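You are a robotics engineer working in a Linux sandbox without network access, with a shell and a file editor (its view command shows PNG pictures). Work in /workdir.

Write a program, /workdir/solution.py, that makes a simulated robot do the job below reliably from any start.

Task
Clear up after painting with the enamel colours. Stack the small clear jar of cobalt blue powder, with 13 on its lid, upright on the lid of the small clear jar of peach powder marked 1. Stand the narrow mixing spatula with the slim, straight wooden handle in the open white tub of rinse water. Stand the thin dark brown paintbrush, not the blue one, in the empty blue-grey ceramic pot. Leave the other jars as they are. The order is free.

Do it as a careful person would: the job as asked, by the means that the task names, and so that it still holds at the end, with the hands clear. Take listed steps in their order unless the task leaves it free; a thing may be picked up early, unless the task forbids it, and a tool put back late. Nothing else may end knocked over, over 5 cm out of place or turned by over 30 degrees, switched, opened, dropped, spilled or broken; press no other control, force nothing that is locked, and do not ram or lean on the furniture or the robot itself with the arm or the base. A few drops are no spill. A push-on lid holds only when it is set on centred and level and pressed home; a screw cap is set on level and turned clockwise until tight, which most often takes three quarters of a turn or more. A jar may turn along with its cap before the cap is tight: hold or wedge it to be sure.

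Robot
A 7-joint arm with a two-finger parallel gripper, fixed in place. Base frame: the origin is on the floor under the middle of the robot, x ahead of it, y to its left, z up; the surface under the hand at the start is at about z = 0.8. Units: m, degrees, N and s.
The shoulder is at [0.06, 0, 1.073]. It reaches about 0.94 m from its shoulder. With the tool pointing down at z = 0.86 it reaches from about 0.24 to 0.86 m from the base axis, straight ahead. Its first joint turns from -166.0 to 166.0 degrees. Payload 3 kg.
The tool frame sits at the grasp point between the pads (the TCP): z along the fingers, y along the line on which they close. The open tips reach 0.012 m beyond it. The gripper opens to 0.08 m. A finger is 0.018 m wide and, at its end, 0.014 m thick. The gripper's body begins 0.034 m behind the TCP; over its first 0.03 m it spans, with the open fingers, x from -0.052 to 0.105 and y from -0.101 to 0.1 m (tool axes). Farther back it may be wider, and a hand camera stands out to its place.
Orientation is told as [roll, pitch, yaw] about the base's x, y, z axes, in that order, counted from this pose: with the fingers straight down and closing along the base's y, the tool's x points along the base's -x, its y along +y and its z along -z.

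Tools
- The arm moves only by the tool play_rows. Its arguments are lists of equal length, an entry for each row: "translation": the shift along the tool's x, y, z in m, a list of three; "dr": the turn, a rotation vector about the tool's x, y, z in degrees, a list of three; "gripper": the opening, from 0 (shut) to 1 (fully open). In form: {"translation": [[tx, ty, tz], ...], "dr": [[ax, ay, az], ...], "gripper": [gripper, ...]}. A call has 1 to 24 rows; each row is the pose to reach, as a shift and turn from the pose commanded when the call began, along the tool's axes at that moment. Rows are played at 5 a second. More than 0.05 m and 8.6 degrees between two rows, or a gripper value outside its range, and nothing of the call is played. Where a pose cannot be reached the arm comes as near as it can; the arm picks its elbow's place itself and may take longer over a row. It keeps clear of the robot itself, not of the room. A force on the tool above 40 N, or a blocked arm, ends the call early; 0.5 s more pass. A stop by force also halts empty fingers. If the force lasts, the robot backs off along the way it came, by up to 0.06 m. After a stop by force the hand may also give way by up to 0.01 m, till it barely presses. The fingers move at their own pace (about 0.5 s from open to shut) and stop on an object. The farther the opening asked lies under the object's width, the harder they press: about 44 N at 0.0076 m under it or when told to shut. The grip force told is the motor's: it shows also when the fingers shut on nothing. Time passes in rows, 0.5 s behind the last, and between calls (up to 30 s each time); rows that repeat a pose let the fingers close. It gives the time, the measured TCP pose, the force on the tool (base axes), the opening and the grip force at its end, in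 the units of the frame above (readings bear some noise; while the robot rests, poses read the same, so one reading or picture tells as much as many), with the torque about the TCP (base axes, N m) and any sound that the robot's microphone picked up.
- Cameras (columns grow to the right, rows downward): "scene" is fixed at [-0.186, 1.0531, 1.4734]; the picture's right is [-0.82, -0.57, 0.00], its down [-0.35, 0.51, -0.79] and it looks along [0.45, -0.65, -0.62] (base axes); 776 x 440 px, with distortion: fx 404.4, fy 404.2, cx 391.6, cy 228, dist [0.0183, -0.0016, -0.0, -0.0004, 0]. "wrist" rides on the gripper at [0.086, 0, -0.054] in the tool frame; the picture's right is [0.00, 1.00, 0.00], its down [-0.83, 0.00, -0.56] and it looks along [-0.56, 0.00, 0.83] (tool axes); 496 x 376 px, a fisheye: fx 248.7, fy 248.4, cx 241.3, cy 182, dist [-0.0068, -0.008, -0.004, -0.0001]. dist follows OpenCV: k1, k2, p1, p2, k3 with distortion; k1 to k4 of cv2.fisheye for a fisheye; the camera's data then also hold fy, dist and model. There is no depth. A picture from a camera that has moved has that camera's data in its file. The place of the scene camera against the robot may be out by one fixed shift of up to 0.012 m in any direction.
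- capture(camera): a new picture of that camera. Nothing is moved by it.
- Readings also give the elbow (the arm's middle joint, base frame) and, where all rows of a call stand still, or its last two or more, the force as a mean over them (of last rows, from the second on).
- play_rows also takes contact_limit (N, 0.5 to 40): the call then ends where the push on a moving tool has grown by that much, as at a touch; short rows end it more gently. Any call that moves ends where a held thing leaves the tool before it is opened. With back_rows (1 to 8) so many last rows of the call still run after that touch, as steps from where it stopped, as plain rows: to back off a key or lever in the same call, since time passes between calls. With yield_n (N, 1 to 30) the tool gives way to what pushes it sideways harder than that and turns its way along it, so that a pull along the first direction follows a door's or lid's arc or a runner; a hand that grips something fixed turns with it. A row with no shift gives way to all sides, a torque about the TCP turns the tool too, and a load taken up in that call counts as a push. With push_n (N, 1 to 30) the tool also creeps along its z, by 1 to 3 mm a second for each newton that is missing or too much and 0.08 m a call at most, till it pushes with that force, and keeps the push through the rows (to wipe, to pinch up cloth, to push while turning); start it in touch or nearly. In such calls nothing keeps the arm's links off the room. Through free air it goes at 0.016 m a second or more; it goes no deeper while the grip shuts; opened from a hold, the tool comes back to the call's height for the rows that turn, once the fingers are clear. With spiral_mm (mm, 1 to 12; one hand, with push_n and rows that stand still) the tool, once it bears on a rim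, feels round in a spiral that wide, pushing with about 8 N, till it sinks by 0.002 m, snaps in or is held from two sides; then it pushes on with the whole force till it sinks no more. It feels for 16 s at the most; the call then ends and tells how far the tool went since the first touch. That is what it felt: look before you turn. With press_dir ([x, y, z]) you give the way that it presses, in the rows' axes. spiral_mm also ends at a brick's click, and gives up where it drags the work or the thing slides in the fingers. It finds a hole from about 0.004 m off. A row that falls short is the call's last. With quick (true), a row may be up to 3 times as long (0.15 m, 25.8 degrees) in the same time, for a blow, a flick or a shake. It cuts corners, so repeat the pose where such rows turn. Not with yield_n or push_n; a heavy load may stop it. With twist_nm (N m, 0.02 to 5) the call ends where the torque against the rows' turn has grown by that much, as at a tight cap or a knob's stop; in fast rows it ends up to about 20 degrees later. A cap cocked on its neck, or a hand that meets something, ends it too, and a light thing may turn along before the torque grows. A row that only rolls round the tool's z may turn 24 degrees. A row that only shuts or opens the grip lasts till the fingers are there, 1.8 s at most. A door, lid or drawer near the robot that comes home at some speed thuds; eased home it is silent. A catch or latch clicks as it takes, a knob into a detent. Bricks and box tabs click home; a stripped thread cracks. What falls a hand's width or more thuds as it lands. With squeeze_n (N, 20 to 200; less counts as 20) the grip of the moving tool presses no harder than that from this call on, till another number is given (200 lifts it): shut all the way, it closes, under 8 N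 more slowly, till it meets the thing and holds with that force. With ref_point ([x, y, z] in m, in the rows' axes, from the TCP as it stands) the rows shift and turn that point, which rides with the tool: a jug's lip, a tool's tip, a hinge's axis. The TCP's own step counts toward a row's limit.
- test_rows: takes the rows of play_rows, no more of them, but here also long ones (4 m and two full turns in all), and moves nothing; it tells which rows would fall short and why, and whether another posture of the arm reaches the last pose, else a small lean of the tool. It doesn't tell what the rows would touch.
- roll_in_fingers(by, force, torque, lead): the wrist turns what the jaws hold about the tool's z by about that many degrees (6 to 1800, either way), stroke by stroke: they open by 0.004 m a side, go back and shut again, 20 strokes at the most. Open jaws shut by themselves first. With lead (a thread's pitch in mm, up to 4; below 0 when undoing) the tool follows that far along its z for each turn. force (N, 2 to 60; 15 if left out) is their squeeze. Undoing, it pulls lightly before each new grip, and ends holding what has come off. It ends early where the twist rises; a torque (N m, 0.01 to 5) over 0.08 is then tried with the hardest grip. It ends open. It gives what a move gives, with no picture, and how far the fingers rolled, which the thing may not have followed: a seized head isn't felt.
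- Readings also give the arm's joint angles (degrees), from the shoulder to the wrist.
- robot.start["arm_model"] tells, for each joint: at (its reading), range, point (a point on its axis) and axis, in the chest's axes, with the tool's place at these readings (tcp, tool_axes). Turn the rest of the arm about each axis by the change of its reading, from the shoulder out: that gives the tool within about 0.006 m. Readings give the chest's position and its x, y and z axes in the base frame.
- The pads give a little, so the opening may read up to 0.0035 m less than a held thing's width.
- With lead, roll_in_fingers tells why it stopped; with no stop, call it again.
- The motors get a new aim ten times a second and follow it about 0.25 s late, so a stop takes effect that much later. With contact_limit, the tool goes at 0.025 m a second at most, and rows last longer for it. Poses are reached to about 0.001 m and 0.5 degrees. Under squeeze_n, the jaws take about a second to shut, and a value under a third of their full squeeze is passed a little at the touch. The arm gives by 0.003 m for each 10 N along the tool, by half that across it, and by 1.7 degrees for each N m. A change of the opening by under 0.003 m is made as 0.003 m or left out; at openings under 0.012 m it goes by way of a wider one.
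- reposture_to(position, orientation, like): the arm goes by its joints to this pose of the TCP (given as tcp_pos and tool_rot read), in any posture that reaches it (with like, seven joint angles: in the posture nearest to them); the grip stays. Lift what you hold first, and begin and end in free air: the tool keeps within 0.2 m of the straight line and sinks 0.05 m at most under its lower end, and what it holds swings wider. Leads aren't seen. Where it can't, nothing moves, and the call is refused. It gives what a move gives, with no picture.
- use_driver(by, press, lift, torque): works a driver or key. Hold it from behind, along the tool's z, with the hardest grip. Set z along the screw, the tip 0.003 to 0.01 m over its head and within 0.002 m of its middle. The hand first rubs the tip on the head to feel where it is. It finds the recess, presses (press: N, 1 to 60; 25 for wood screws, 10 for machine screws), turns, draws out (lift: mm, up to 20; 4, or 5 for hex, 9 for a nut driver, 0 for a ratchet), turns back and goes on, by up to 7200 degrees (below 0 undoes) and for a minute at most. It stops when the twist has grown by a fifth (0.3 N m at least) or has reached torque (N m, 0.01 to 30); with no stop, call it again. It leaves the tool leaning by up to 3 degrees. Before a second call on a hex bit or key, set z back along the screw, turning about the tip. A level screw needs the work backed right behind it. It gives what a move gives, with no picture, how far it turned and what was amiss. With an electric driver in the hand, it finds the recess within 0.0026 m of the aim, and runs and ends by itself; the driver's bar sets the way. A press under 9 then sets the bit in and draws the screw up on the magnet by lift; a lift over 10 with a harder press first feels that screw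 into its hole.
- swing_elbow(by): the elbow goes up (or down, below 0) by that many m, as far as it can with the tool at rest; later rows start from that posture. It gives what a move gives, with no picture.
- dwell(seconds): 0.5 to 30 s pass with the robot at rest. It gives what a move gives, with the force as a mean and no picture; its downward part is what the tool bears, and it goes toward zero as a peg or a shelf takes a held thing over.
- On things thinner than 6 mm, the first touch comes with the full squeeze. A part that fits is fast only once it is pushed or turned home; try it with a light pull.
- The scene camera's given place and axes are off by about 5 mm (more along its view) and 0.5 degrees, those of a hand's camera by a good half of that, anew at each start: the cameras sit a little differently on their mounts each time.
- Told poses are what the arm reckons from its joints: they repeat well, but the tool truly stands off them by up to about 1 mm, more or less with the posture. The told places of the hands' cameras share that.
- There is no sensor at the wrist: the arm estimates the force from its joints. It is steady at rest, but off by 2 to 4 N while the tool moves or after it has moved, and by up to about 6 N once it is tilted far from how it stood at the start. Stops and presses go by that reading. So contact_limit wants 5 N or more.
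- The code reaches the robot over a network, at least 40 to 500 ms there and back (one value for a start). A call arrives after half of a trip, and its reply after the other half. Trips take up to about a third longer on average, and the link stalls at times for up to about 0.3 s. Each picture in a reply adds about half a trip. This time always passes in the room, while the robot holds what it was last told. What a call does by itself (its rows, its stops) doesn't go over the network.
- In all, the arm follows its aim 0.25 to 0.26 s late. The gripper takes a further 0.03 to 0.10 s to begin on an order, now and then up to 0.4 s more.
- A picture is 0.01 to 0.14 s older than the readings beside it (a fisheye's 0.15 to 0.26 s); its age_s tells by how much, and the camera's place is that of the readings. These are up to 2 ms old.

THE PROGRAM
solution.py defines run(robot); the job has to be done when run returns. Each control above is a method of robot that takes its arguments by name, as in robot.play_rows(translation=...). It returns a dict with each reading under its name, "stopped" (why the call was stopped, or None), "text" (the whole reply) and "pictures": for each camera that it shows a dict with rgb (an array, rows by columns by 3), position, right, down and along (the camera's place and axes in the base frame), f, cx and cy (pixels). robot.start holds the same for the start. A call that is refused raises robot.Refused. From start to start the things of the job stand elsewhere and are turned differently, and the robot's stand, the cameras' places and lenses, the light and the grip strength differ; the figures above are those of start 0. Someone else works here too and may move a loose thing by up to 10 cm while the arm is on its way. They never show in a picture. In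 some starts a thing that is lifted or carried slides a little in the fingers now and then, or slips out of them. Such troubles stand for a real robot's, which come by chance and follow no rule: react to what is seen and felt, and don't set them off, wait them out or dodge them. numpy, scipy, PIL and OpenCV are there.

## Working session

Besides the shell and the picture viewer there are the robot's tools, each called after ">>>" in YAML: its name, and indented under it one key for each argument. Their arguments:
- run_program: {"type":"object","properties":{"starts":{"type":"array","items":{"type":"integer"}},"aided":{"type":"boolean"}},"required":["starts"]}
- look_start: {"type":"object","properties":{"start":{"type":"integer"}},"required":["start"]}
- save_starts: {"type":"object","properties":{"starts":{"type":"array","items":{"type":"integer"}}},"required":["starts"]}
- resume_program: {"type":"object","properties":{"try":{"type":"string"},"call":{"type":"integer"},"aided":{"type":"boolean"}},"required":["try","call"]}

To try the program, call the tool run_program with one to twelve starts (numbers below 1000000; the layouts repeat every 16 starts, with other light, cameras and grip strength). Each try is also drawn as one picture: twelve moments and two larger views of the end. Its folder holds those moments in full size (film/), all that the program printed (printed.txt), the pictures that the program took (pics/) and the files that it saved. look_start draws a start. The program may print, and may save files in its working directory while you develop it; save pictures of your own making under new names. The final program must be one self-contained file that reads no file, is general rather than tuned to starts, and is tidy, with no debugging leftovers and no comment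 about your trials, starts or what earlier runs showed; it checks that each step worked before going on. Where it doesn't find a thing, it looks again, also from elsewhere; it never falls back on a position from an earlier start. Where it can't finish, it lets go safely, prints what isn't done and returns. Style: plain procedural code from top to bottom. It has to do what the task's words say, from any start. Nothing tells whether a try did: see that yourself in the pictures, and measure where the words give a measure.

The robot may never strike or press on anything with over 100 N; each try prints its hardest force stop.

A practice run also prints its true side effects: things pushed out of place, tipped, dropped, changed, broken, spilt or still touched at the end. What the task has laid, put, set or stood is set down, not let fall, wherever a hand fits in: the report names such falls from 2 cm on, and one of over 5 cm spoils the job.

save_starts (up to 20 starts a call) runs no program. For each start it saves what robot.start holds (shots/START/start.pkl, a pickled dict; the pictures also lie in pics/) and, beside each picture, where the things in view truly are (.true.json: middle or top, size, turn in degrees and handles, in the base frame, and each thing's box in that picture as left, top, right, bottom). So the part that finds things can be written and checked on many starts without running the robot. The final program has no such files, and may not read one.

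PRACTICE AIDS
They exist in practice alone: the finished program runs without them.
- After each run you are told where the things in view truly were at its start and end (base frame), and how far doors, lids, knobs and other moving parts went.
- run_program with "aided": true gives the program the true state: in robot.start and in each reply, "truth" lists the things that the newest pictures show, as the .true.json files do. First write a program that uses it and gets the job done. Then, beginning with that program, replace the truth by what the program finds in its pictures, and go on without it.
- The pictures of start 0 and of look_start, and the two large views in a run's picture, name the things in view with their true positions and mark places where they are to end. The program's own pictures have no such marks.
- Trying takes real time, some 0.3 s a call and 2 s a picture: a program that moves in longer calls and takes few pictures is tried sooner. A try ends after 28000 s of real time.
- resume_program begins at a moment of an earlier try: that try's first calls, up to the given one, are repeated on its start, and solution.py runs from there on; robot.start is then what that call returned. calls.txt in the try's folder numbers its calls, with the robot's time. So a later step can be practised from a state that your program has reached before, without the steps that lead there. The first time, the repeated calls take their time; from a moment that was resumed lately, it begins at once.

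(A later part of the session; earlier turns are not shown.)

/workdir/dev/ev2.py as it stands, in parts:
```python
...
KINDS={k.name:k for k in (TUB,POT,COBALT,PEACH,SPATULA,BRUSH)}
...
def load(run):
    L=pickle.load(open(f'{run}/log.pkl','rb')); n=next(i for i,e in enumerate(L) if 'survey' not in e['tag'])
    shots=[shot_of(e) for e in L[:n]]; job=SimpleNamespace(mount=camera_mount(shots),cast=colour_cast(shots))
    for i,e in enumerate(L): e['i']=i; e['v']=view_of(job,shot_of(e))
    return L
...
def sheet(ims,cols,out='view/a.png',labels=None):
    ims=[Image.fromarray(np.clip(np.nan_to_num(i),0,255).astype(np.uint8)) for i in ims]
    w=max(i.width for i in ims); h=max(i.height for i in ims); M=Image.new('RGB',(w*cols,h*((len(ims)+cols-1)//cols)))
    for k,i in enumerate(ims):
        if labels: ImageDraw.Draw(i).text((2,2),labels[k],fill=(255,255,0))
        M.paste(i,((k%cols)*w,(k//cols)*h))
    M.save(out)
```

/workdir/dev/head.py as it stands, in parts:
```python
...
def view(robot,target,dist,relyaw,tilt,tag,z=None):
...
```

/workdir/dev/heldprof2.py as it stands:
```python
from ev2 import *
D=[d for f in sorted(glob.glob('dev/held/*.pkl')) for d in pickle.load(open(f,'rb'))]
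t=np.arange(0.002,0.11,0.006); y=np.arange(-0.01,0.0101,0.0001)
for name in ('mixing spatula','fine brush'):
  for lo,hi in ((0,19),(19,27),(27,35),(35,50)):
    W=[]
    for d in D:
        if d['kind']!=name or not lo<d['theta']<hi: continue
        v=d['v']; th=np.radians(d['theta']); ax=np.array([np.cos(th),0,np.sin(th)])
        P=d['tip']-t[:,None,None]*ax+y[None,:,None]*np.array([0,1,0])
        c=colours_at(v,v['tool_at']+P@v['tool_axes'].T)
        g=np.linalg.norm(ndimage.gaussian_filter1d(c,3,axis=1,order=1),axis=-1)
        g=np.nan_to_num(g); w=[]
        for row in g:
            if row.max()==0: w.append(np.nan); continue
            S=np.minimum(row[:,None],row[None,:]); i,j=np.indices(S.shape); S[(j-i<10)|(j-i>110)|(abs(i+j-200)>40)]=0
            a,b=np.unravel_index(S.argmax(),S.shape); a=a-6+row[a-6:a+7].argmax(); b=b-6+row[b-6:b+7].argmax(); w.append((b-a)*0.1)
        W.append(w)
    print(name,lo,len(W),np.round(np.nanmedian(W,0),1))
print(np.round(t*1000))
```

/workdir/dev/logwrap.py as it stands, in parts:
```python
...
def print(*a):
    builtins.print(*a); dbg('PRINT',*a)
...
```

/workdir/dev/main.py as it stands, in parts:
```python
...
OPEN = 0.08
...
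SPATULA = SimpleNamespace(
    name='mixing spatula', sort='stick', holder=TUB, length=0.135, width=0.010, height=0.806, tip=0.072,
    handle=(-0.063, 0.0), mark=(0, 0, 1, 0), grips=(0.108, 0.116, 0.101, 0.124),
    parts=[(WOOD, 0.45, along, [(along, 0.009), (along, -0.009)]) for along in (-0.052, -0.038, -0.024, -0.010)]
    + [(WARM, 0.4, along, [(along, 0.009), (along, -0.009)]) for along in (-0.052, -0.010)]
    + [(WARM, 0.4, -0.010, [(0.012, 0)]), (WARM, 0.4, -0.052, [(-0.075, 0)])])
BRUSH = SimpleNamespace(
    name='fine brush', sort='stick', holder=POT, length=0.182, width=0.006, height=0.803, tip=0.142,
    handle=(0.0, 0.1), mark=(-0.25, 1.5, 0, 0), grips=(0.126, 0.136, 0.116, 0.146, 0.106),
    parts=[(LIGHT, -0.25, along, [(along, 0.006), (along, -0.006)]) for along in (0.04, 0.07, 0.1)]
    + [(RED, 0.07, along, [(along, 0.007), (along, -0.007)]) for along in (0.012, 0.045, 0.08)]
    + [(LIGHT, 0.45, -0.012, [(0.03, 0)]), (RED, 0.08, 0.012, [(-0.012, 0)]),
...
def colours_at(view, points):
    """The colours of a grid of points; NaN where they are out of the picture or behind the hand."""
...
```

```bash
cd /workdir && sed -i 's/a=a-6+row\[a-6:a+7\].argmax(); b=b-6+row\[b-6:b+7\].argmax(); w.append((b-a)\*0.1)/w.append((b-6+row[b-6:b+7].argmax()-(a-6+row[a-6:a+7].argmax()))*0.1 if 6<a<b<190 else np.nan)/' dev/heldprof2.py && python3 -W ignore dev/heldprof2.py 2>&1 | tail -30
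```

```text
mixing spatula 0 22 [7.  5.9 5.9 6.  5.9 5.5 5.6 5.4 5.4 5.4 5.6 5.6 9.8 9.8 9.4 9.2 8.6 3.2]
mixing spatula 19 32 [5.8 5.9 5.9 5.9 5.9 5.8 5.9 5.8 5.4 5.6 5.6 5.6 9.6 9.2 9.2 4.4 5.2 4.9]
mixing spatula 27 32 [ 5.9  5.9  5.8  5.8  5.7  5.7  5.7  5.8  5.9  6.   5.1  5.3 10.   9.8
 10.   4.8  4.6  4.3]
mixing spatula 35 24 [6.  5.9 5.8 6.  6.1 5.9 5.8 5.7 5.8 5.8 6.  6.2 9.7 9.8 9.2 2.6 4.9 4.7]
fine brush 0 20 [nan nan 3.4 4.1 4.2 4.4 4.5 3.9 4.6 4.6 4.9 4.9 4.5 2.3 2.7 5.4 5.5 4.4]
fine brush 19 32 [nan 2.6 3.3 3.8 3.9 4.1 4.2 4.3 4.6 4.7 4.8 4.9 5.  5.1 4.2 5.4 4.7 5.8]
fine brush 27 32 [2.2 2.7 3.1 3.7 3.9 4.  4.2 4.3 4.4 4.6 4.8 4.9 5.1 5.1 5.3 3.  1.1 1.4]
fine brush 35 34 [2.  2.6 3.2 3.6 3.9 4.  4.1 4.2 4.4 4.4 4.6 4.8 5.  5.1 5.2 5.3 5.5 4.6]
[  2.   8.  14.  20.  26.  32.  38.  44.  50.  56.  62.  68.  74.  80.
  86.  92.  98. 104.]
```

```bash
cd /workdir && cat > dev/heldfit.py <<'EOF'
from ev2 import *
D=[d for f in sorted(glob.glob('dev/held/*.pkl')) for d in pickle.load(open(f,'rb'))]
SPATULA.outline=([0,0.0705,0.0715,0.135],[0.0059,0.0059,0.0097,0.0097])
BRUSH.outline=([0,0.02,0.1,0.142],[0.0018,0.0036,0.0055,0.006])
PIVOT=np.array([-0.008,0,0.009])
FAN=np.radians(np.arange(-44,8,0.25))
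RAYS=np.c_[np.sin(FAN),0*FAN,np.cos(FAN)]
EPS=0.004; C0=0.35; SM=9
def outline_evidence(view):
    """For each ray of the fan and each half width: how clearly a pair of edges shows there."""
    fan=RAYS[:,None]+np.arange(-100,101)[:,None]*[0,0.001,0]
    colours=colours_at(dict(view,gap=OPEN),view['at']+fan@view['tool_axes'].T)
    slopes=cv2.blur(ndimage.gaussian_filter1d(colours,2,axis=1,order=1),(1,SM))
    edges=np.nan_to_num(np.linalg.norm(slopes,axis=-1))
    edges/=ndimage.maximum_filter1d(edges,25,axis=1)+EPS
    return edges
def fit(kind,view,reach):
    edges=outline_evidence(view)
    eye=(view['at']-view['tool_at'])@view['tool_axes']
    slant,length=np.meshgrid(np.radians(np.arange(0,70)),reach+np.arange(-0.009,0.0091,0.001))
    slant,length=slant.reshape(-1,1),length.reshape(-1,1)
    dx,_,dz=PIVOT-eye
    distance=(dz*np.cos(slant)-dx*np.sin(slant))/np.cos(slant+FAN)
    along=(dz*np.sin(FAN)-dx*np.cos(FAN))/np.cos(slant+FAN)
    half=np.clip(np.interp(length-along,*kind.outline)/2/distance/0.001,3,68).round().astype(int)
    on=(along<length)&(distance>0)&(edges.max(1)>0)
    rows=np.arange(len(FAN)); best=(-1e9,)
    mid=100-eye[1]/0.09/0.001
    widths=np.arange(70)
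    def pairs(line):
        c=line.round().astype(int)[:,None]
        return edges[rows[:,None],np.clip(c-widths,0,200)],edges[rows[:,None],np.clip(c+widths,0,200)]
    lines=[np.linspace(mid+a,mid+a+b,len(FAN)) for a in range(-16,17) for b in range(-20,21,2)]
    lo,hi=half.min(0)[:,None],half.max(0)[:,None]
    line=max(lines,key=lambda line:(np.minimum(*pairs(line))*(widths>=lo)*(widths<=hi)).max(1).sum())
    ev=np.mean(pairs(line),0)
    prior=((length[:,0]-reach)/0.004)**2
    scores=((ev[rows,half]-C0)*on).sum(1)-PR*prior
    k=scores.argmax()
    return np.degrees(slant[k,0]),length[k,0],scores[k]/on[k].sum(),ev[rows,half[k]],on[k],line
PR=1.0
if __name__=='__main__':
    for a in sys.argv[1:]: exec(a)
    rng=np.random.default_rng(0); R={}
    for d in D:
        kind=KINDS[d['kind']]; v=d['v']
        tipw=v['tool_at']+v['tool_axes']@d['tip']
        if tipw[2]<d['top'][2]: continue
        reach=np.linalg.norm(d['tip']-PIVOT)+rng.normal()*0.002
        th,l,s,*_=fit(kind,v,reach)
        tip=PIVOT+l*np.array([np.cos(np.radians(th)),0,np.sin(np.radians(th))])
        e=np.cross([np.cos(np.radians(th)),0,np.sin(np.radians(th))],tip-d['tip'])[1]*-1000
        R.setdefault(d['kind'],[]).append((e,(l-np.linalg.norm(d['tip']-PIVOT))*1000,s))
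        if abs(e)>7: print(d['run'],d['i'],d['kind'],'hand %d true %.0f fit %.0f err %.1f s %.2f'%(d['hand'],d['theta'],th,e,s))
    for k,r in R.items(): r=np.array(r); print(k,len(r),'mean',r.mean(0).round(2),'sd',r.std(0).round(2),'min',r.min(0).round(2),'max',r.max(0).round(2))
EOF
time python3 dev/heldfit.py
```

```text
runs/009_start47 23 mixing spatula hand 0 true 15 fit 20 err 9.9 s 0.47
runs/009_start47 65 fine brush hand 0 true 16 fit 11 err -12.0 s 0.46
runs/009_start48 22 mixing spatula hand 0 true 16 fit 25 err 17.7 s 0.41
runs/009_start48 52 fine brush hand 0 true 16 fit 12 err -9.1 s 0.58
runs/009_start57 70 fine brush hand 0 true 17 fit 12 err -10.5 s 0.59
runs/010_start49 22 mixing spatula hand 0 true 15 fit 20 err 10.2 s 0.44
runs/010_start49 42 fine brush hand 0 true 16 fit 13 err -7.1 s 0.55
runs/010_start50 42 fine brush hand 0 true 16 fit 10 err -12.8 s 0.59
runs/010_start51 30 mixing spatula hand 0 true 15 fit 22 err 13.6 s 0.38
runs/010_start51 50 fine brush hand 0 true 16 fit 11 err -10.7 s 0.34
runs/010_start52 22 mixing spatula hand 0 true 17 fit 21 err 9.5 s 0.51
runs/010_start52 43 fine brush hand 0 true 16 fit 12 err -8.4 s 0.59
runs/010_start53 29 mixing spatula hand 0 true 17 fit 23 err 11.4 s 0.45
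runs/010_start54 22 mixing spatula hand 0 true 15 fit 21 err 10.5 s 0.42
runs/010_start54 42 fine brush hand 0 true 18 fit 13 err -10.5 s 0.50
runs/010_start55 42 fine brush hand 0 true 16 fit 12 err -8.8 s 0.59
runs/010_start56 22 mixing spatula hand 0 true 15 fit 24 err 19.3 s 0.25
runs/010_start56 42 fine brush hand 0 true 16 fit 13 err -7.5 s 0.42
runs/011_start59 49 mixing spatula hand -60 true 37 fit 33 err -7.5 s 0.41
runs/011_start59 61 fine brush hand 0 true 24 fit 19 err -11.1 s 0.48
runs/011_start59 62 fine brush hand -59 true 24 fit 21 err -7.5 s 0.59
runs/011_start59 65 fine brush hand -53 true 24 fit 20 err -9.3 s 0.60
runs/011_start59 67 fine brush hand -53 true 24 fit 21 err -7.3 s 0.58
runs/011_start59 74 fine brush hand 0 true 31 fit 28 err -7.1 s 0.46
runs/011_start59 76 fine brush hand -46 true 31 fit 27 err -9.7 s 0.60
runs/011_start59 80 fine brush hand -46 true 31 fit 28 err -7.0 s 0.56
runs/011_start59 93 fine brush hand -38 true 38 fit 34 err -9.4 s 0.53
runs/011_start60 61 fine brush hand 0 true 22 fit 16 err -12.0 s 0.57
runs/011_start60 74 fine brush hand 0 true 30 fit 26 err -8.2 s 0.57
runs/011_start60 80 fine brush hand -46 true 30 fit 26 err -8.5 s 0.55
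runs/011_start60 93 fine brush hand -38 true 38 fit 34 err -8.2 s 0.54
runs/011_start61 35 mixing spatula hand 0 true 31 fit 37 err 11.1 s 0.39
runs/011_start61 48 mixing spatula hand 0 true 40 fit 47 err 14.6 s 0.50
runs/011_start61 49 mixing spatula hand -59 true 39 fit 32 err -12.6 s 0.39
runs/011_start61 61 fine brush hand 0 true 24 fit 20 err -9.8 s 0.42
runs/011_start61 74 fine brush hand 0 true 33 fit 29 err -8.2 s 0.26
runs/011_start61 87 fine brush hand 0 true 40 fit 37 err -7.2 s 0.30
mixing spatula 66 mean [1.89 0.8  0.46] sd [5.73 1.25 0.06] min [-12.57  -2.26   0.25] max [19.3   5.91  0.58]
fine brush 71 mean [-4.99  0.66  0.56] sd [3.97 2.27 0.08] min [-12.83  -5.46   0.26] max [4.42 5.64 0.61]
real	0m24.457s
user	0m23.598s
sys	0m0.431s
```

```bash
cd /workdir && python3 - <<'EOF'
import re
s=open('dev/heldfit.py').read()
s=s.replace("""    slopes=cv2.blur(""","""    colours=np.exp(GAM*(colours-4.6))/GAM
    slopes=cv2.blur(""").replace("PR=1.0","PR=1.0; GAM=1.0; V=0; SB=SS=0")
s=s.replace("np.interp(length-along,*kind.outline)/2","(np.interp(length-along,*kind.outline)+(SB if kind is BRUSH else SS))/2").replace("if abs(e)>7:","if V and abs(e)>7:")
open('dev/heldfit.py','w').write(s)
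EOF
(for a in "GAM=1;SB=0.0003;SS=0.0001" "GAM=1;SB=0.0005;SS=0.0002" "GAM=1;SB=0.0004;SS=0"; do echo $a; python3 dev/heldfit.py "$a"; done > /tmp/a.txt) & for a in "GAM=2.2;SB=0.0005;SS=0.0001" "GAM=2.2;SB=0.0008;SS=0.0003"  "GAM=0.5;SB=0.0003;SS=0.0001"; do echo $a; python3 dev/heldfit.py "$a"; done; wait; cat /tmp/a.txt
```

```text
GAM=2.2;SB=0.0005;SS=0.0001
mixing spatula 66 mean [2.39 1.01 0.41] sd [13.76  1.22  0.07] min [-11.24  -0.65   0.23] max [78.55  6.74  0.59]
fine brush 71 mean [-3.16  0.36  0.51] sd [8.16 1.94 0.09] min [-9.75 -4.41  0.16] max [58.61  4.69  0.6 ]
GAM=2.2;SB=0.0008;SS=0.0003
mixing spatula 66 mean [6.95 1.55 0.41] sd [14.27  1.75  0.08] min [-7.03 -1.76  0.21] max [78.55  7.74  0.59]
fine brush 71 mean [3.59 0.28 0.51] sd [7.73 1.93 0.08] min [-2.84 -5.11  0.15] max [62.65  3.99  0.6 ]
GAM=0.5;SB=0.0003;SS=0.0001
mixing spatula 66 mean [4.16 0.72 0.46] sd [7.8  1.23 0.06] min [-8.88 -2.26  0.26] max [32.23  5.91  0.58]
fine brush 71 mean [-0.07  0.36  0.55] sd [5.82 2.14 0.08] min [-7.48 -3.63  0.26] max [40.57  5.37  0.61]
GAM=1;SB=0.0003;SS=0.0001
mixing spatula 66 mean [3.53 0.83 0.45] sd [8.32 1.24 0.06] min [-8.88 -2.26  0.27] max [32.23  5.91  0.59]
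fine brush 71 mean [-3.2   0.31  0.54] sd [2.98 2.   0.09] min [-9.77 -3.63  0.2 ] max [3.64 4.73 0.61]
GAM=1;SB=0.0005;SS=0.0002
mixing spatula 66 mean [5.35 0.89 0.44] sd [9.01 1.38 0.06] min [-5.18 -2.26  0.27] max [35.81  5.91  0.58]
fine brush 71 mean [1.47 0.51 0.53] sd [2.97 2.1  0.09] min [-3.71 -3.53  0.19] max [9.51 4.8  0.61]
GAM=1;SB=0.0004;SS=0
mixing spatula 66 mean [1.33 0.75 0.45] sd [8.11 1.15 0.06] min [-12.57  -2.26   0.26] max [30.43  5.91  0.58]
fine brush 71 mean [-0.86  0.51  0.54] sd [3.03 1.92 0.09] min [-5.95 -3.41  0.2 ] max [5.85 4.64 0.61]
```

```bash
cd /workdir && cat > dev/heldshow.py <<'EOF'
import heldfit as H
from heldfit import *
H.GAM=1;H.SB=0.0004;H.SS=0
for a in sys.argv[1:]: exec(a)
ims=[];lab=[]
for d in D:
    kind=KINDS[d['kind']]; v=d['v']
    if kind is BRUSH or (v['tool_at']+v['tool_axes']@d['tip'])[2]<d['top'][2]: continue
    th,l,s,ev,on,line=fit(kind,v,np.linalg.norm(d['tip']-PIVOT))
    if abs(th-d['theta'])>3.5:
        fan=RAYS[:,None]+np.arange(-100,101)[:,None]*[0,0.001,0]
        c=np.nan_to_num(np.exp(colours_at(dict(v,gap=OPEN),v['at']+fan@v['tool_axes'].T)))
        e=np.repeat(outline_evidence(v)[...,None],3,2)*255
        for r in range(len(FAN)): e[r,int(ev[r]*20)]=(255,0,0) if on[r] else (0,255,0)
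        ims.append(cv2.resize(np.hstack([c,e])[::-1],None,fx=1,fy=2)); lab.append('%d %.0f fit %.0f l%.0f'%(d['hand'],d['theta'],th,1000*(l-np.linalg.norm(d['tip']-PIVOT))))
sheet(ims[:12],4,labels=lab)
EOF
python3 dev/heldshow.py
```

```text
(no output)
```

View /workdir/view/a.png

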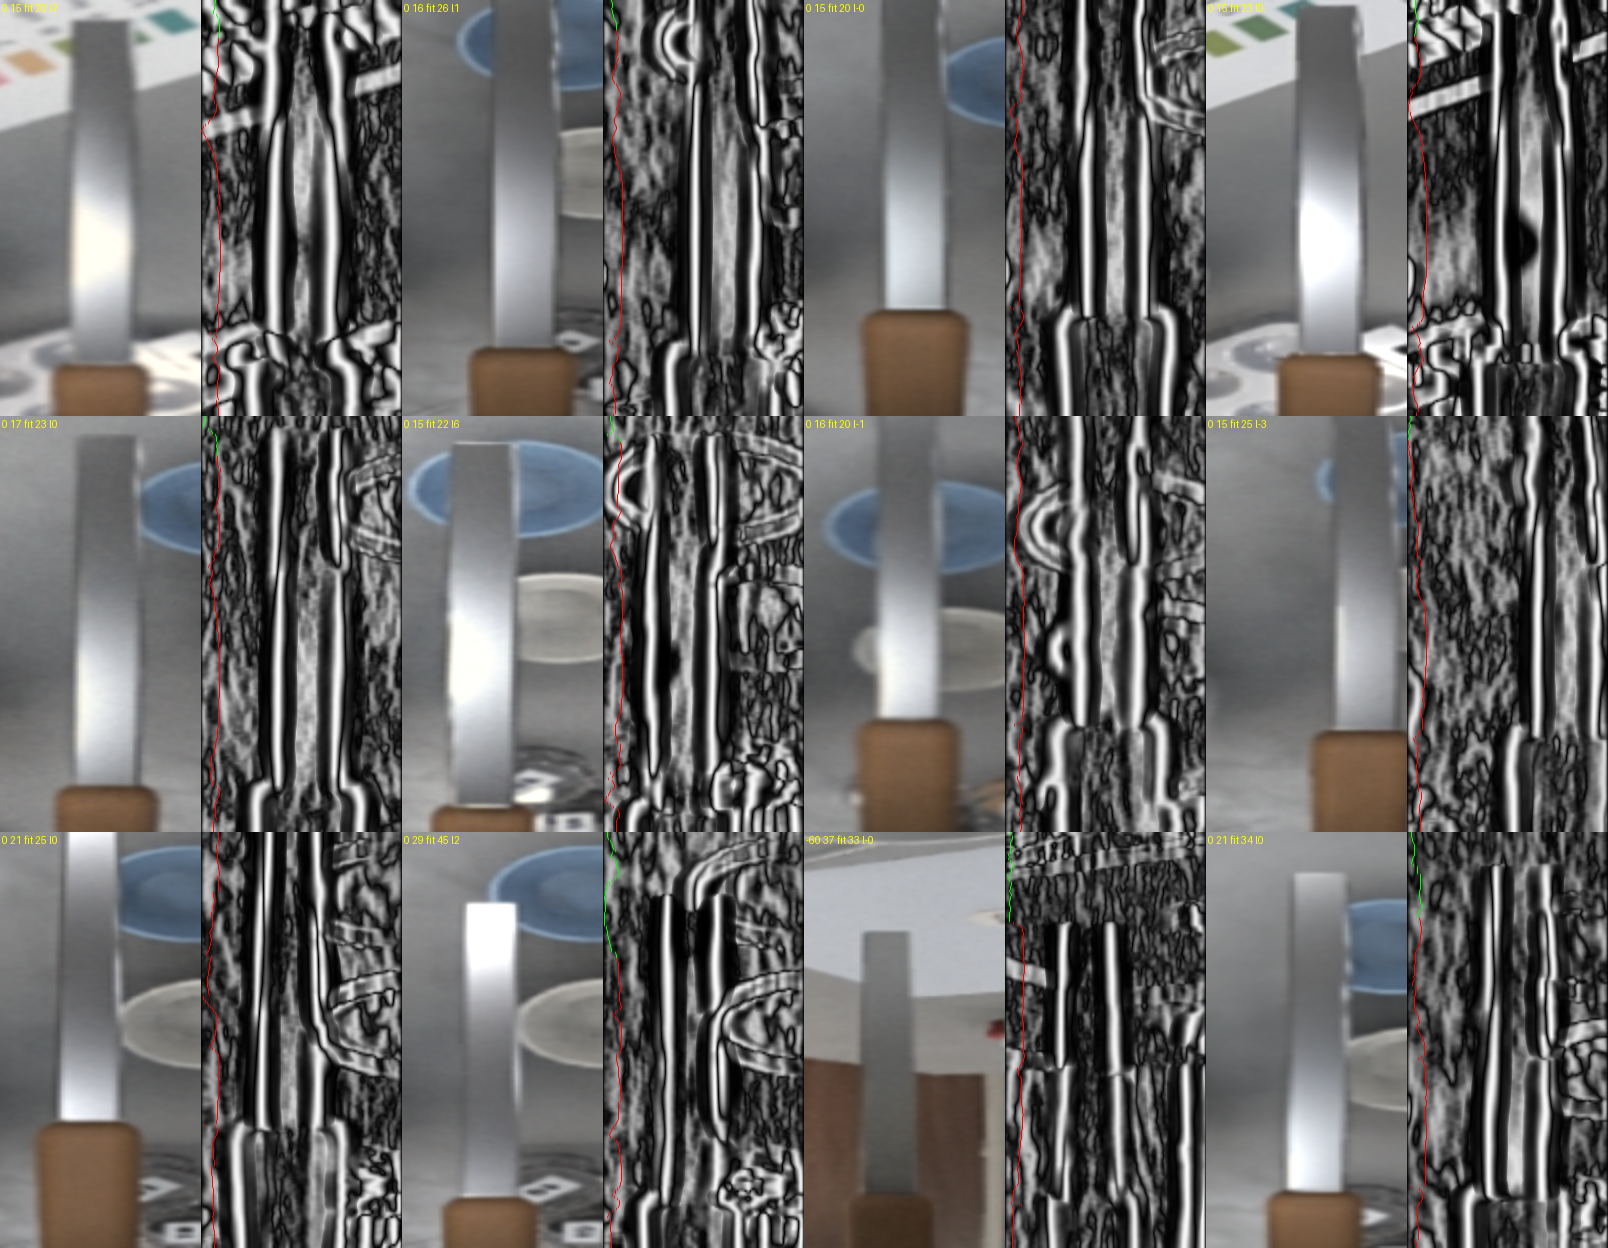

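```bash
cd /workdir && cat > dev/heldfit.py <<'EOF'
from ev2 import *
D=[d for f in sorted(glob.glob('dev/held/*.pkl')) for d in pickle.load(open(f,'rb'))]
SPATULA.outline=([0,0.0705,0.0715],[0.0057,0.0057,0.0097])
BRUSH.outline=([0,0.02,0.1],[0.0022,0.004,0.0059])
PIVOT=np.array([-0.008,0,0.009])
FAN=np.radians(np.arange(-44,8,0.25))
EPS=0.004; C0=0.35; SM=9; PR=1.0; V=0; TOL=7; MIX=0.7; END=0; SS=0
def edge_pairs(kind,view):
    """For each ray of the fan and each half width: how clearly a pair of edges shows there."""
    eye=(view['at']-view['tool_at'])@view['tool_axes']
    fan=np.c_[np.sin(FAN),0*FAN-eye[1]/0.09,np.cos(FAN)][:,None]+np.arange(-100,101)[:,None]*[0,0.001,0]
    colours=np.exp(colours_at(dict(view,gap=OPEN),view['at']+fan@view['tool_axes'].T))/100
    slopes=cv2.blur(ndimage.gaussian_filter1d(colours,2,axis=1,order=1),(1,SM))
    edges=np.nan_to_num(np.linalg.norm(slopes,axis=-1))
    edges/=ndimage.maximum_filter1d(edges,25,axis=1)+EPS
    def pairs(line):
        return [np.take_along_axis(edges,line.astype(int)[:,None]+side*np.arange(66),1) for side in (-1,1)]
    lines=[np.linspace(100.5+a,100.5+a+b,len(FAN)) for a in range(-14,15) for b in range(-20,21,2)]
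    lo,hi=(12,66) if kind is SPATULA else (5,40)
    line=max(lines,key=lambda line:np.minimum(*pairs(line))[:,lo:hi].max(1).sum())
    return np.mean(pairs(line),0),eye
def model(kind,eye,slant,length):
    dx,_,dz=PIVOT-eye
    distance=(dz*np.cos(slant)-dx*np.sin(slant))/np.cos(slant+FAN)
    along=(dz*np.sin(FAN)-dx*np.cos(FAN))/np.cos(slant+FAN)
    half=np.clip((np.interp(length-along,*kind.outline)+(SS if kind is SPATULA else 0))/2/distance/0.001,3,65).round().astype(int)
    return half,along<length
def fit(kind,view,reach,pre=None):
    ev,eye=pre or edge_pairs(kind,view)
    if kind is SPATULA: ev=MIX*ndimage.maximum_filter1d(ev,TOL,axis=1)+(1-MIX)*ev
    slant,length=np.meshgrid(np.radians(np.arange(0,70)),reach+np.arange(-0.009,0.0091,0.001))
    slant,length=slant.reshape(-1,1),length.reshape(-1,1)
    half,on=model(kind,eye,slant,length)
    on&=ev.max(1)>0
    rows=np.arange(len(FAN))
    prior=((length[:,0]-reach)/0.004)**2
    scores=((ev[rows,half]-C0)*on).sum(1)-PR*prior
    k=scores.argmax()
    return np.degrees(slant[k,0]),length[k,0],scores[k]/on[k].sum(),ev[rows,half[k]],on[k]
def test():
    rng=np.random.default_rng(0); R={}
    for d in D:
        kind=KINDS[d['kind']]; v=d['v']
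        tipw=v['tool_at']+v['tool_axes']@d['tip']
        if tipw[2]<d['top'][2]: continue
        reach=np.linalg.norm(d['tip']-PIVOT)+rng.normal()*0.002
        if 'pre' not in d: d['pre']=edge_pairs(kind,v)
        th,l,s,*_=fit(kind,v,reach,d['pre'])
        tip=PIVOT+l*np.array([np.cos(np.radians(th)),0,np.sin(np.radians(th))])
        e=np.cross([np.cos(np.radians(th)),0,np.sin(np.radians(th))],tip-d['tip'])[1]*-1000
        R.setdefault((d['kind'],d['hand']>-10),[]).append((e,(l-np.linalg.norm(d['tip']-PIVOT))*1000,s))
        if V and abs(e)>7: print(d['run'],d['i'],d['kind'],'hand %d true %.0f fit %.0f err %.1f s %.2f'%(d['hand'],d['theta'],th,e,s))
    for k,r in sorted(R.items()): r=np.array(r); print('  ',k,len(r),'mean',r.mean(0).round(2),'sd',r.std(0).round(2),'min',r.min(0).round(2),'max',r.max(0).round(2))
if __name__=='__main__':
    for a in sys.argv[1:]: exec(a); print(a); test()
EOF
python3 dev/heldfit.py "V=1" "V=0;MIX=1" "TOL=9" "TOL=9;C0=0.45" "MIX=0.7;C0=0.45" "MIX=0.85;TOL=7;C0=0.4;SS=0.0001"
```

```text
V=1
runs/009_start48 22 mixing spatula hand 0 true 16 fit 22 err 12.0 s 0.45
runs/010_start56 22 mixing spatula hand 0 true 15 fit 19 err 9.0 s 0.39
runs/011_start59 23 mixing spatula hand -60 true 21 fit 17 err -8.2 s 0.52
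runs/011_start59 49 mixing spatula hand -60 true 37 fit 33 err -7.5 s 0.48
runs/011_start59 50 mixing spatula hand -38 true 37 fit 32 err -9.4 s 0.55
runs/011_start59 54 mixing spatula hand -38 true 37 fit 33 err -7.3 s 0.53
runs/011_start60 52 mixing spatula hand -38 true 38 fit 33 err -7.3 s 0.55
runs/011_start60 54 mixing spatula hand -38 true 38 fit 28 err -16.5 s 0.51
runs/011_start61 28 mixing spatula hand -51 true 23 fit 19 err -7.5 s 0.52
runs/011_start61 36 mixing spatula hand -60 true 31 fit 26 err -8.6 s 0.48
runs/011_start61 39 mixing spatula hand -44 true 31 fit 26 err -8.3 s 0.53
runs/011_start61 49 mixing spatula hand -59 true 39 fit 29 err -18.1 s 0.45
runs/011_start61 50 mixing spatula hand -36 true 39 fit 32 err -11.3 s 0.52
runs/011_start61 52 mixing spatula hand -36 true 39 fit 31 err -13.6 s 0.52
runs/011_start61 54 mixing spatula hand -36 true 39 fit 32 err -11.2 s 0.54
runs/011_start61 61 fine brush hand 0 true 24 fit 51 err 58.6 s 0.24
runs/011_start61 87 fine brush hand 0 true 40 fit 60 err 42.7 s 0.24
   ('fine brush', np.False_) 48 mean [0.04 0.5  0.56] sd [2.61 2.16 0.02] min [-5.05 -2.85  0.48] max [5.85 4.92 0.6 ]
   ('fine brush', np.True_) 23 mean [1.39 0.38 0.48] sd [15.46  1.28  0.13] min [-5.98 -2.53  0.23] max [58.61  3.01  0.61]
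   ('mixing spatula', np.False_) 44 mean [-6.64  0.62  0.52] sd [3.3  0.81 0.02] min [-18.08  -0.61   0.45] max [-1.7   2.82  0.59]
   ('mixing spatula', np.True_) 22 mean [2.03 1.01 0.49] sd [4.21 1.01 0.04] min [-5.6  -0.65  0.39] max [11.96  3.25  0.56]
V=0;MIX=1
   ('fine brush', np.False_) 48 mean [0.04 0.5  0.56] sd [2.61 2.16 0.02] min [-5.05 -2.85  0.48] max [5.85 4.92 0.6 ]
   ('fine brush', np.True_) 23 mean [1.39 0.38 0.48] sd [15.46  1.28  0.13] min [-5.98 -2.53  0.23] max [58.61  3.01  0.61]
   ('mixing spatula', np.False_) 44 mean [-6.22  0.74  0.55] sd [6.26 0.87 0.02] min [-22.7   -0.61   0.48] max [7.5  2.82 0.59]
   ('mixing spatula', np.True_) 22 mean [-0.96  1.1   0.53] sd [4.39 1.11 0.04] min [-11.2   -0.65   0.43] max [8.99 4.25 0.58]
TOL=9
   ('fine brush', np.False_) 48 mean [0.04 0.5  0.56] sd [2.61 2.16 0.02] min [-5.05 -2.85  0.48] max [5.85 4.92 0.6 ]
   ('fine brush', np.True_) 23 mean [1.39 0.38 0.48] sd [15.46  1.28  0.13] min [-5.98 -2.53  0.23] max [58.61  3.01  0.61]
   ('mixing spatula', np.False_) 44 mean [-8.42  0.78  0.55] sd [7.34 0.93 0.02] min [-25.84  -0.61   0.49] max [7.5  3.82 0.58]
   ('mixing spatula', np.True_) 22 mean [-2.32  1.1   0.54] sd [5.89 1.14 0.03] min [-18.63  -0.65   0.44] max [8.99 4.25 0.58]
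TOL=9;C0=0.45
   ('fine brush', np.False_) 48 mean [0.13 0.34 0.47] sd [2.68 2.17 0.02] min [-5.25 -3.41  0.39] max [5.85 4.64 0.5 ]
   ('fine brush', np.True_) 23 mean [1.68 0.33 0.38] sd [16.02  1.34  0.13] min [-5.98 -2.53  0.13] max [60.64  3.01  0.51]
   ('mixing spatula', np.False_) 44 mean [-5.42  0.65  0.46] sd [5.23 0.87 0.02] min [-22.7   -1.61   0.42] max [7.5  2.82 0.49]
   ('mixing spatula', np.True_) 22 mean [-2.06  0.96  0.44] sd [5.47 1.08 0.03] min [-15.93  -0.65   0.34] max [8.99 4.25 0.48]
MIX=0.7;C0=0.45
   ('fine brush', np.False_) 48 mean [0.13 0.34 0.47] sd [2.68 2.17 0.02] min [-5.25 -3.41  0.39] max [5.85 4.64 0.5 ]
   ('fine brush', np.True_) 23 mean [1.68 0.33 0.38] sd [16.02  1.34  0.13] min [-5.98 -2.53  0.13] max [60.64  3.01  0.51]
   ('mixing spatula', np.False_) 44 mean [-6.01  0.53  0.43] sd [2.88 0.88 0.02] min [-18.08  -1.61   0.35] max [-1.7   2.82  0.49]
   ('mixing spatula', np.True_) 22 mean [2.53 0.87 0.4 ] sd [4.49 0.99 0.04] min [-5.89 -0.65  0.3 ] max [11.96  3.25  0.46]
MIX=0.85;TOL=7;C0=0.4;SS=0.0001
   ('fine brush', np.False_) 48 mean [0.04 0.4  0.52] sd [2.72 2.25 0.03] min [-5.25 -3.41  0.43] max [5.85 4.92 0.55]
   ('fine brush', np.True_) 23 mean [1.48 0.33 0.43] sd [15.71  1.32  0.13] min [-5.98 -2.53  0.18] max [58.61  3.01  0.56]
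   ('mixing spatula', np.False_) 44 mean [-3.98  0.55  0.49] sd [3.3  0.87 0.02] min [-14.41  -1.61   0.42] max [3.14 2.82 0.55]
   ('mixing spatula', np.True_) 22 mean [2.9  0.91 0.46] sd [4.13 1.11 0.04] min [-4.86 -1.65  0.36] max [11.06  3.25  0.52]
```

```bash
cd /workdir && cat > dev/heldshow.py <<'EOF'
import heldfit as H
from heldfit import *
for a in sys.argv[1:]: exec(a)
ims=[];lab=[]
for d in D:
    kind=KINDS[d['kind']]; v=d['v']
    if (v['tool_at']+v['tool_axes']@d['tip'])[2]<d['top'][2]: continue
    th,l,s,ev,on=fit(kind,v,np.linalg.norm(d['tip']-PIVOT))
    if abs(th-d['theta'])>4:
        eye=(v['at']-v['tool_at'])@v['tool_axes']
        fan=np.c_[np.sin(FAN),0*FAN-eye[1]/0.09,np.cos(FAN)][:,None]+np.arange(-100,101)[:,None]*[0,0.001,0]
        c=np.nan_to_num(np.exp(colours_at(dict(v,gap=OPEN),v['at']+fan@v['tool_axes'].T)))
        for r in range(len(FAN)): c[r,int(ev[r]*40)]=(255,0,0) if on[r] else (0,255,0)
        q=d['tip']-eye; r=np.abs(FAN-np.arctan2(q[0],q[2])).argmin(); c[r,150:]=(0,0,255)
        ims.append(cv2.resize(c[::-1],None,fx=1.3,fy=2)); lab.append('%s %d %.0f fit %.0f l%.0f'%(d['run'][-2:],d['hand'],d['theta'],th,1000*(l-np.linalg.norm(d['tip']-PIVOT))))
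sheet(ims[:14],7,labels=lab)
EOF
python3 dev/heldshow.py "H.C0=0.45"
```

```text
(no output)
```

View /workdir/view/a.png

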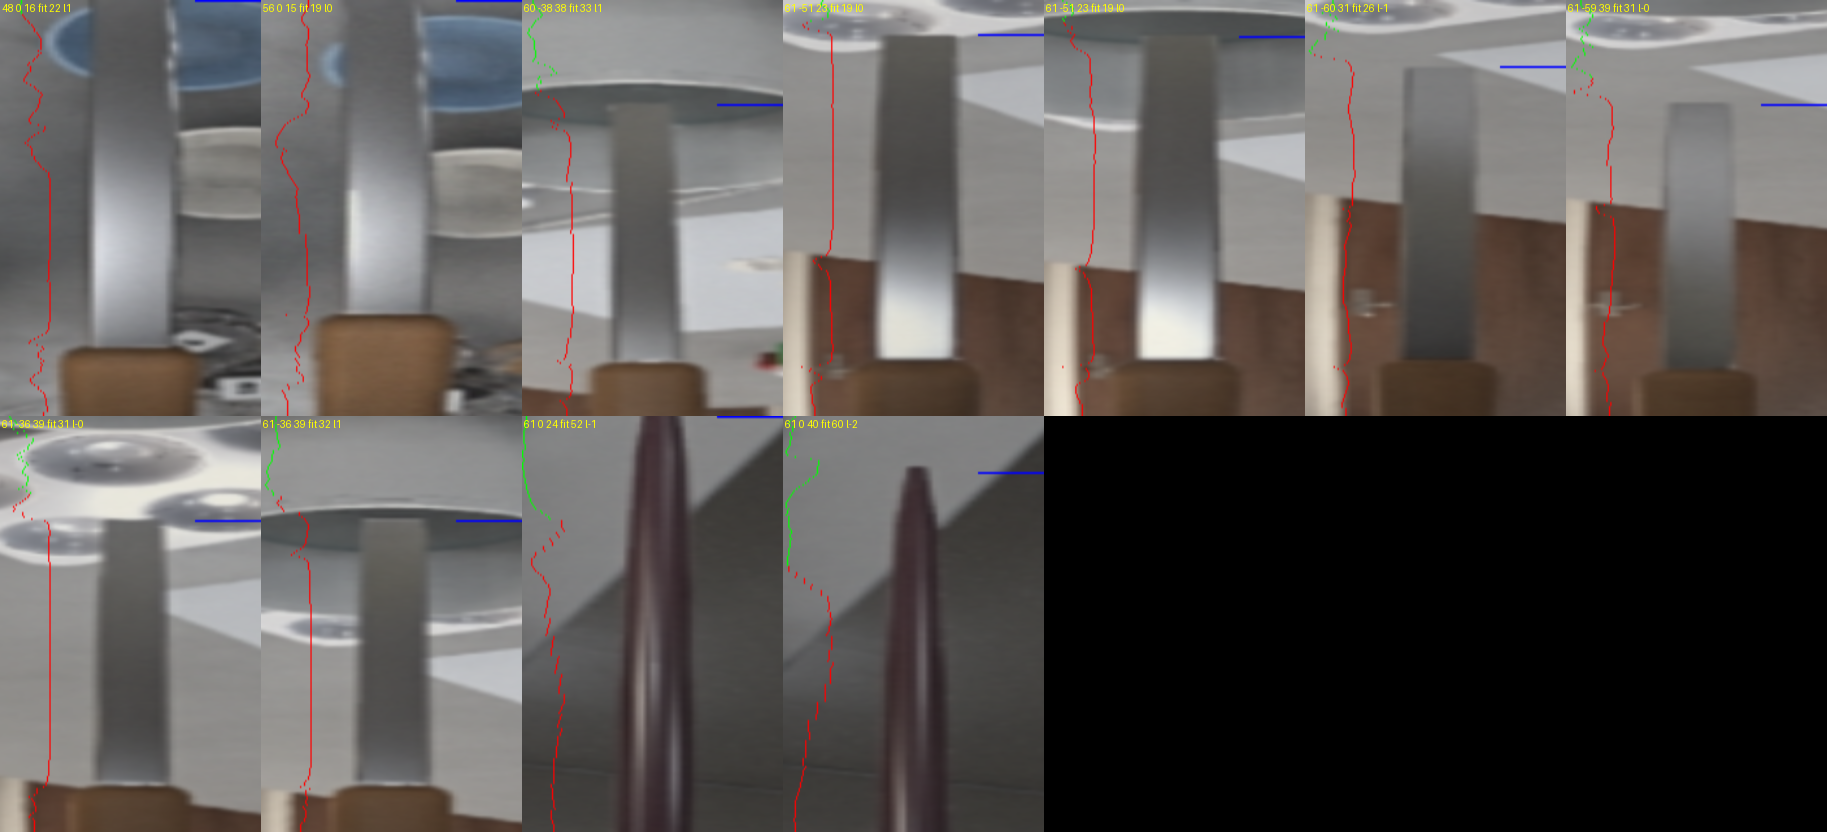

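```bash
cd /workdir && cat > dev/heldfit.py <<'EOF'
from ev2 import *
D=[d for f in sorted(glob.glob('dev/held/*.pkl')) for d in pickle.load(open(f,'rb'))]
SPATULA.outline=([0,0.0705,0.0715],[0.0059,0.0059,0.0097])
BRUSH.outline=([0,0.02,0.1],[0.0022,0.004,0.0059])
PIVOT=np.array([-0.008,0,0.009])
FAN=np.radians(np.arange(-44,8,0.25))
EPS=0.004; C0=0.4; SM=9; PR=1.0; V=0; TOL=7; MIX=0.85; END=0; SS=0; BT=1; GAM=1
def fan_edges(kind,view):
    eye=(view['at']-view['tool_at'])@view['tool_axes']
    fan=np.c_[np.sin(FAN),0*FAN-eye[1]/0.09,np.cos(FAN)][:,None]+np.arange(-100,101)[:,None]*[0,0.001,0]
    colours=np.exp(colours_at(dict(view,gap=OPEN),view['at']+fan@view['tool_axes'].T))/100
    slopes=cv2.blur(ndimage.gaussian_filter1d(colours,2,axis=1,order=1),(1,SM))
    edges=np.nan_to_num(np.linalg.norm(slopes,axis=-1))
    edges/=ndimage.maximum_filter1d(edges,25,axis=1)+EPS
    return MIX*ndimage.maximum_filter1d(edges,TOL if kind is SPATULA else BT,axis=1)+(1-MIX)*edges,eye
def fit(kind,view,reach,slants=np.arange(5,66),slides=np.arange(-0.009,0.0091,0.0015)):
    edges,eye=fan_edges(kind,view)
    slant,length=np.array(list(itertools.product(np.radians(slants),reach+slides))).T[...,None]
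    dx,_,dz=PIVOT-eye
    distance=(dz*np.cos(slant)-dx*np.sin(slant))/np.cos(slant+FAN)
    along=(dz*np.sin(FAN)-dx*np.cos(FAN))/np.cos(slant+FAN)
    half=np.clip((np.interp(length-along,*kind.outline)+(SS if kind is SPATULA else 0))/2/distance/0.001,3,65).round().astype(int)
    on=(along<length)&(edges.max(1)>0)
    rows=np.arange(len(FAN)); fits=[]
    prior=((length[:,0]-reach)/0.004)**2
    for near,far in itertools.product(range(-14,15,1),range(-20,21,4)):
        line=np.linspace(100.5+near,100.5+near+far,len(FAN)).astype(int)[:,None]
        shown=np.mean([np.take_along_axis(edges,line+side*np.arange(66),1) for side in (-1,1)],0)[rows,half]
        scores=((shown-C0)*on).sum(1)-PR*prior
        k=scores.argmax(); fits.append((scores[k],k,shown[k]))
    s,k,shown=max(fits,key=lambda f:f[0])
    return np.degrees(slant[k,0]),length[k,0],s/on[k].sum(),shown,on[k]
def test():
    rng=np.random.default_rng(0); R={}
    for d in D:
        kind=KINDS[d['kind']]; v=d['v']
        tipw=v['tool_at']+v['tool_axes']@d['tip']
        if tipw[2]<d['top'][2]: continue
        reach=np.linalg.norm(d['tip']-PIVOT)+rng.normal()*0.002
        th,l,s,*_=fit(kind,v,reach)
        tip=PIVOT+l*np.array([np.cos(np.radians(th)),0,np.sin(np.radians(th))])
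        e=np.cross([np.cos(np.radians(th)),0,np.sin(np.radians(th))],tip-d['tip'])[1]*-1000
        R.setdefault((d['kind'],bool(d['hand']>-10)),[]).append((e,(l-np.linalg.norm(d['tip']-PIVOT))*1000,s))
        if V and abs(e)>7: print(d['run'],d['i'],d['kind'],'hand %d true %.0f fit %.0f err %.1f s %.2f'%(d['hand'],d['theta'],th,e,s))
    for k,r in sorted(R.items()): r=np.array(r); print('  ',k,len(r),'mean',r.mean(0).round(2),'sd',r.std(0).round(2),'min',r.min(0).round(2),'max',r.max(0).round(2))
if __name__=='__main__':
    for a in sys.argv[1:]: exec(a); print(a); test()
EOF
(python3 dev/heldfit.py "V=1;C0=0.5;SS=0.0001;BT=3" > /tmp/a.txt) & time python3 dev/heldfit.py "V=1"; wait; cat /tmp/a.txt
```

```text
V=1
runs/009_start48 22 mixing spatula hand 0 true 16 fit 20 err 8.1 s 0.45
runs/010_start49 22 mixing spatula hand 0 true 15 fit 20 err 10.2 s 0.50
runs/010_start52 22 mixing spatula hand 0 true 17 fit 21 err 9.5 s 0.53
runs/010_start53 29 mixing spatula hand 0 true 17 fit 21 err 7.5 s 0.50
runs/011_start59 35 mixing spatula hand 0 true 29 fit 34 err 10.1 s 0.47
runs/011_start59 50 mixing spatula hand -38 true 37 fit 33 err -7.5 s 0.53
runs/011_start61 49 mixing spatula hand -59 true 39 fit 33 err -10.7 s 0.46
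runs/011_start61 52 mixing spatula hand -36 true 39 fit 30 err -15.4 s 0.50
   ('fine brush', False) 48 mean [-0.36  0.14  0.51] sd [2.7  2.01 0.02] min [-6.01 -4.35  0.43] max [5.85 4.42 0.55]
   ('fine brush', True) 23 mean [-2.96  0.12  0.47] sd [1.63 1.6  0.07] min [-5.95 -2.96  0.31] max [0.95 2.73 0.56]
   ('mixing spatula', False) 44 mean [-3.47  0.85  0.5 ] sd [3.29 0.89 0.02] min [-15.42  -1.52   0.46] max [6.42 2.5  0.55]
   ('mixing spatula', True) 22 mean [3.93 0.87 0.49] sd [3.89 1.07 0.03] min [-3.73 -1.65  0.42] max [10.22  3.25  0.53]
V=1;C0=0.5;SS=0.0001;BT=3
runs/009_start47 23 mixing spatula hand 0 true 15 fit 19 err 8.0 s 0.42
runs/009_start48 22 mixing spatula hand 0 true 16 fit 21 err 10.0 s 0.35
runs/009_start57 25 mixing spatula hand 0 true 17 fit 21 err 8.4 s 0.41
runs/010_start49 22 mixing spatula hand 0 true 15 fit 21 err 12.3 s 0.40
runs/010_start51 30 mixing spatula hand 0 true 15 fit 19 err 7.8 s 0.39
runs/010_start52 22 mixing spatula hand 0 true 17 fit 22 err 11.6 s 0.43
runs/010_start53 29 mixing spatula hand 0 true 17 fit 24 err 13.3 s 0.41
runs/010_start54 22 mixing spatula hand 0 true 15 fit 20 err 8.8 s 0.40
runs/010_start55 22 mixing spatula hand 0 true 16 fit 21 err 11.3 s 0.40
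runs/010_start56 22 mixing spatula hand 0 true 15 fit 21 err 13.1 s 0.32
runs/011_start59 35 mixing spatula hand 0 true 29 fit 36 err 13.9 s 0.37
runs/011_start59 76 fine brush hand -46 true 31 fit 28 err -7.5 s 0.46
runs/011_start59 91 fine brush hand -38 true 38 fit 35 err -7.0 s 0.45
runs/011_start60 22 mixing spatula hand 0 true 21 fit 25 err 9.0 s 0.38
runs/011_start60 35 mixing spatula hand 0 true 29 fit 32 err 7.2 s 0.39
runs/011_start61 35 mixing spatula hand 0 true 31 fit 36 err 9.2 s 0.40
runs/011_start61 48 mixing spatula hand 0 true 40 fit 44 err 9.1 s 0.44
runs/011_start61 49 mixing spatula hand -59 true 39 fit 35 err -7.0 s 0.37
   ('fine brush', False) 48 mean [-0.63  0.58  0.44] sd [2.83 2.05 0.02] min [-7.46 -2.91  0.38] max [5.85 4.42 0.46]
   ('fine brush', True) 23 mean [-3.06  0.44  0.39] sd [1.75 1.54 0.07] min [-6.   -2.53  0.23] max [0.31 2.73 0.47]
   ('mixing spatula', False) 44 mean [-1.06  0.61  0.41] sd [2.47 1.06 0.02] min [-7.03 -1.52  0.37] max [4.92 3.82 0.45]
   ('mixing spatula', True) 22 mean [7.66 0.6  0.39] sd [4.3  1.06 0.03] min [-1.85 -1.65  0.32] max [13.86  2.59  0.44]
real	0m43.460s
user	0m38.729s
sys	0m4.331s
```

```bash
cd /workdir && cat > dev/heldB.py <<'EOF'
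import heldfit as H
from heldfit import *
H.C0=0.5; H.SS=0.0001
rng=np.random.default_rng(1); R={}
for d in D:
    kind=KINDS[d['kind']]; v=d['v']; tipw=v['tool_at']+v['tool_axes']@d['tip']; top=d['top']
    if tipw[2]>top[2]: continue
    fwd=v['tool_axes'][:,2]*[1,1,0]; fwd/=np.linalg.norm(fwd)
    off=(tipw-top)@fwd; cls='in' if abs(off)<kind.holder.radius else 'behind' if off>0 else 'front'
    th,l,s,shown,on=fit(kind,v,np.linalg.norm(d['tip']-PIVOT)+rng.normal()*0.002,[d['theta']+rng.normal()*1.5],np.zeros(1))
    rims=(top+np.outer([kind.holder.lip,-kind.holder.lip],fwd)-v['at'])@v['tool_axes']
    far,near=np.arctan2(rims[:,0],rims[:,2])
    m=np.radians(1.5)
    a=shown[(FAN>far+m)&(FAN<near-m)&on]; b=shown[(FAN>near+m)&on]
    R.setdefault((d['kind'],cls),[]).append((len(a),a.mean() if len(a) else -1,len(b),b.mean() if len(b) else -1))
for k,r in sorted(R.items()):
    print(k)
    r=np.array(r)
    for c in r.T: print('   ',' '.join('%.2g'%x for x in c))
EOF
python3 dev/heldB.py
```

```text
('fine brush', 'behind')
    29 0 0 0 0 0 0 0 0 0 0 0 0
    0.28 -1 -1 -1 -1 -1 -1 -1 -1 -1 -1 -1 -1
    22 0 0 0 0 0 0 0 0 0 0 0 0
    0.34 -1 -1 -1 -1 -1 -1 -1 -1 -1 -1 -1 -1
('fine brush', 'front')
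    35 36 36 27 29 32 27 29 31 28 29 32
    0.7 0.65 0.63 0.83 0.75 0.73 0.85 0.75 0.77 0.78 0.85 0.67
    14 32 37 45 47 52 44 55 49 48 51 51
    0.92 0.89 0.91 0.88 0.91 0.82 0.9 0.87 0.87 0.89 0.87 0.94
('fine brush', 'in')
    28 42 35 37 36 34 37 42 33 36 21 40 44 53 53 57 50 60 47 56 62 60
    0.82 0.84 0.86 0.87 0.85 0.91 0.85 0.89 0.87 0.75 0.79 0.63 0.59 0.76 0.76 0.71 0.8 0.76 0.77 0.71 0.69 0.7
    63 39 50 44 48 52 45 40 50 49 0 0 0 0 0 0 0 0 0 0 0 0
    0.25 0.24 0.26 0.21 0.29 0.12 0.15 0.34 0.21 0.23 -1 -1 -1 -1 -1 -1 -1 -1 -1 -1 -1 -1
('mixing spatula', 'behind')
    16 12 0 11 8 11 0 10 25 9 9
    0.43 0.4 -1 0.4 0.35 0.41 -1 0.26 0.31 0.35 0.25
    0 0 0 0 0 0 0 0 0 0 0
    -1 -1 -1 -1 -1 -1 -1 -1 -1 -1 -1
('mixing spatula', 'front')
    23 29 36 29 34 23 34 34 27 31 35
    0.91 0.9 0.93 0.94 0.92 0.9 0.9 0.92 0.94 0.94 0.92
    51 54 43 55 48 53 56 35 62 50 44
    0.75 0.74 0.77 0.81 0.85 0.78 0.84 0.87 0.83 0.81 0.75
('mixing spatula', 'in')
    37 50 45 55 51 43 49 43 50 46 44 65 67 61 70 62 63 60 48 71 69 59
    0.9 0.81 0.82 0.82 0.75 0.74 0.84 0.82 0.88 0.76 0.84 0.88 0.88 0.88 0.9 0.87 0.9 0.89 0.86 0.9 0.89 0.89
    41 35 44 28 35 45 34 44 16 38 45 0 0 0 0 0 0 0 0 0 0 0
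    0.35 0.38 0.39 0.55 0.45 0.38 0.26 0.55 0.41 0.36 0.34 -1 -1 -1 -1 -1 -1 -1 -1 -1 -1 -1
```

```bash
cd /workdir && grep -n -E " 14[0-9]\.[0-9] s" runs/010_start53/calls.txt; cat > solution.py <<'EOF'
import numpy as np
from scipy.spatial.transform import Rotation
def run(robot):
    r=robot.start
    R=Rotation.from_euler('xyz',r['tool_rot'],degrees=True).as_matrix()@np.diag([-1,1,-1.])
    print(r['text'][:900])
    for k in range(13):
        d=(np.array([0,0,-0.001])@R).tolist()
        r=robot.play_rows(translation=[d,d],dr=[[0,0,0]]*2,gripper=[0.2]*2,contact_limit=6)
        print(r['tcp_pos'],r['force'],r['torque'],r['joint angles'],r['elbow'],r['stopped'])
        if r['stopped']: break
EOF
```

```text
85:85 141.6 s play_rows
86:86 141.7 s capture
87:87 143.6 s play_rows
88:88 145.8 s play_rows
89:89 148.2 s play_rows
90:90 149.2 s play_rows
```

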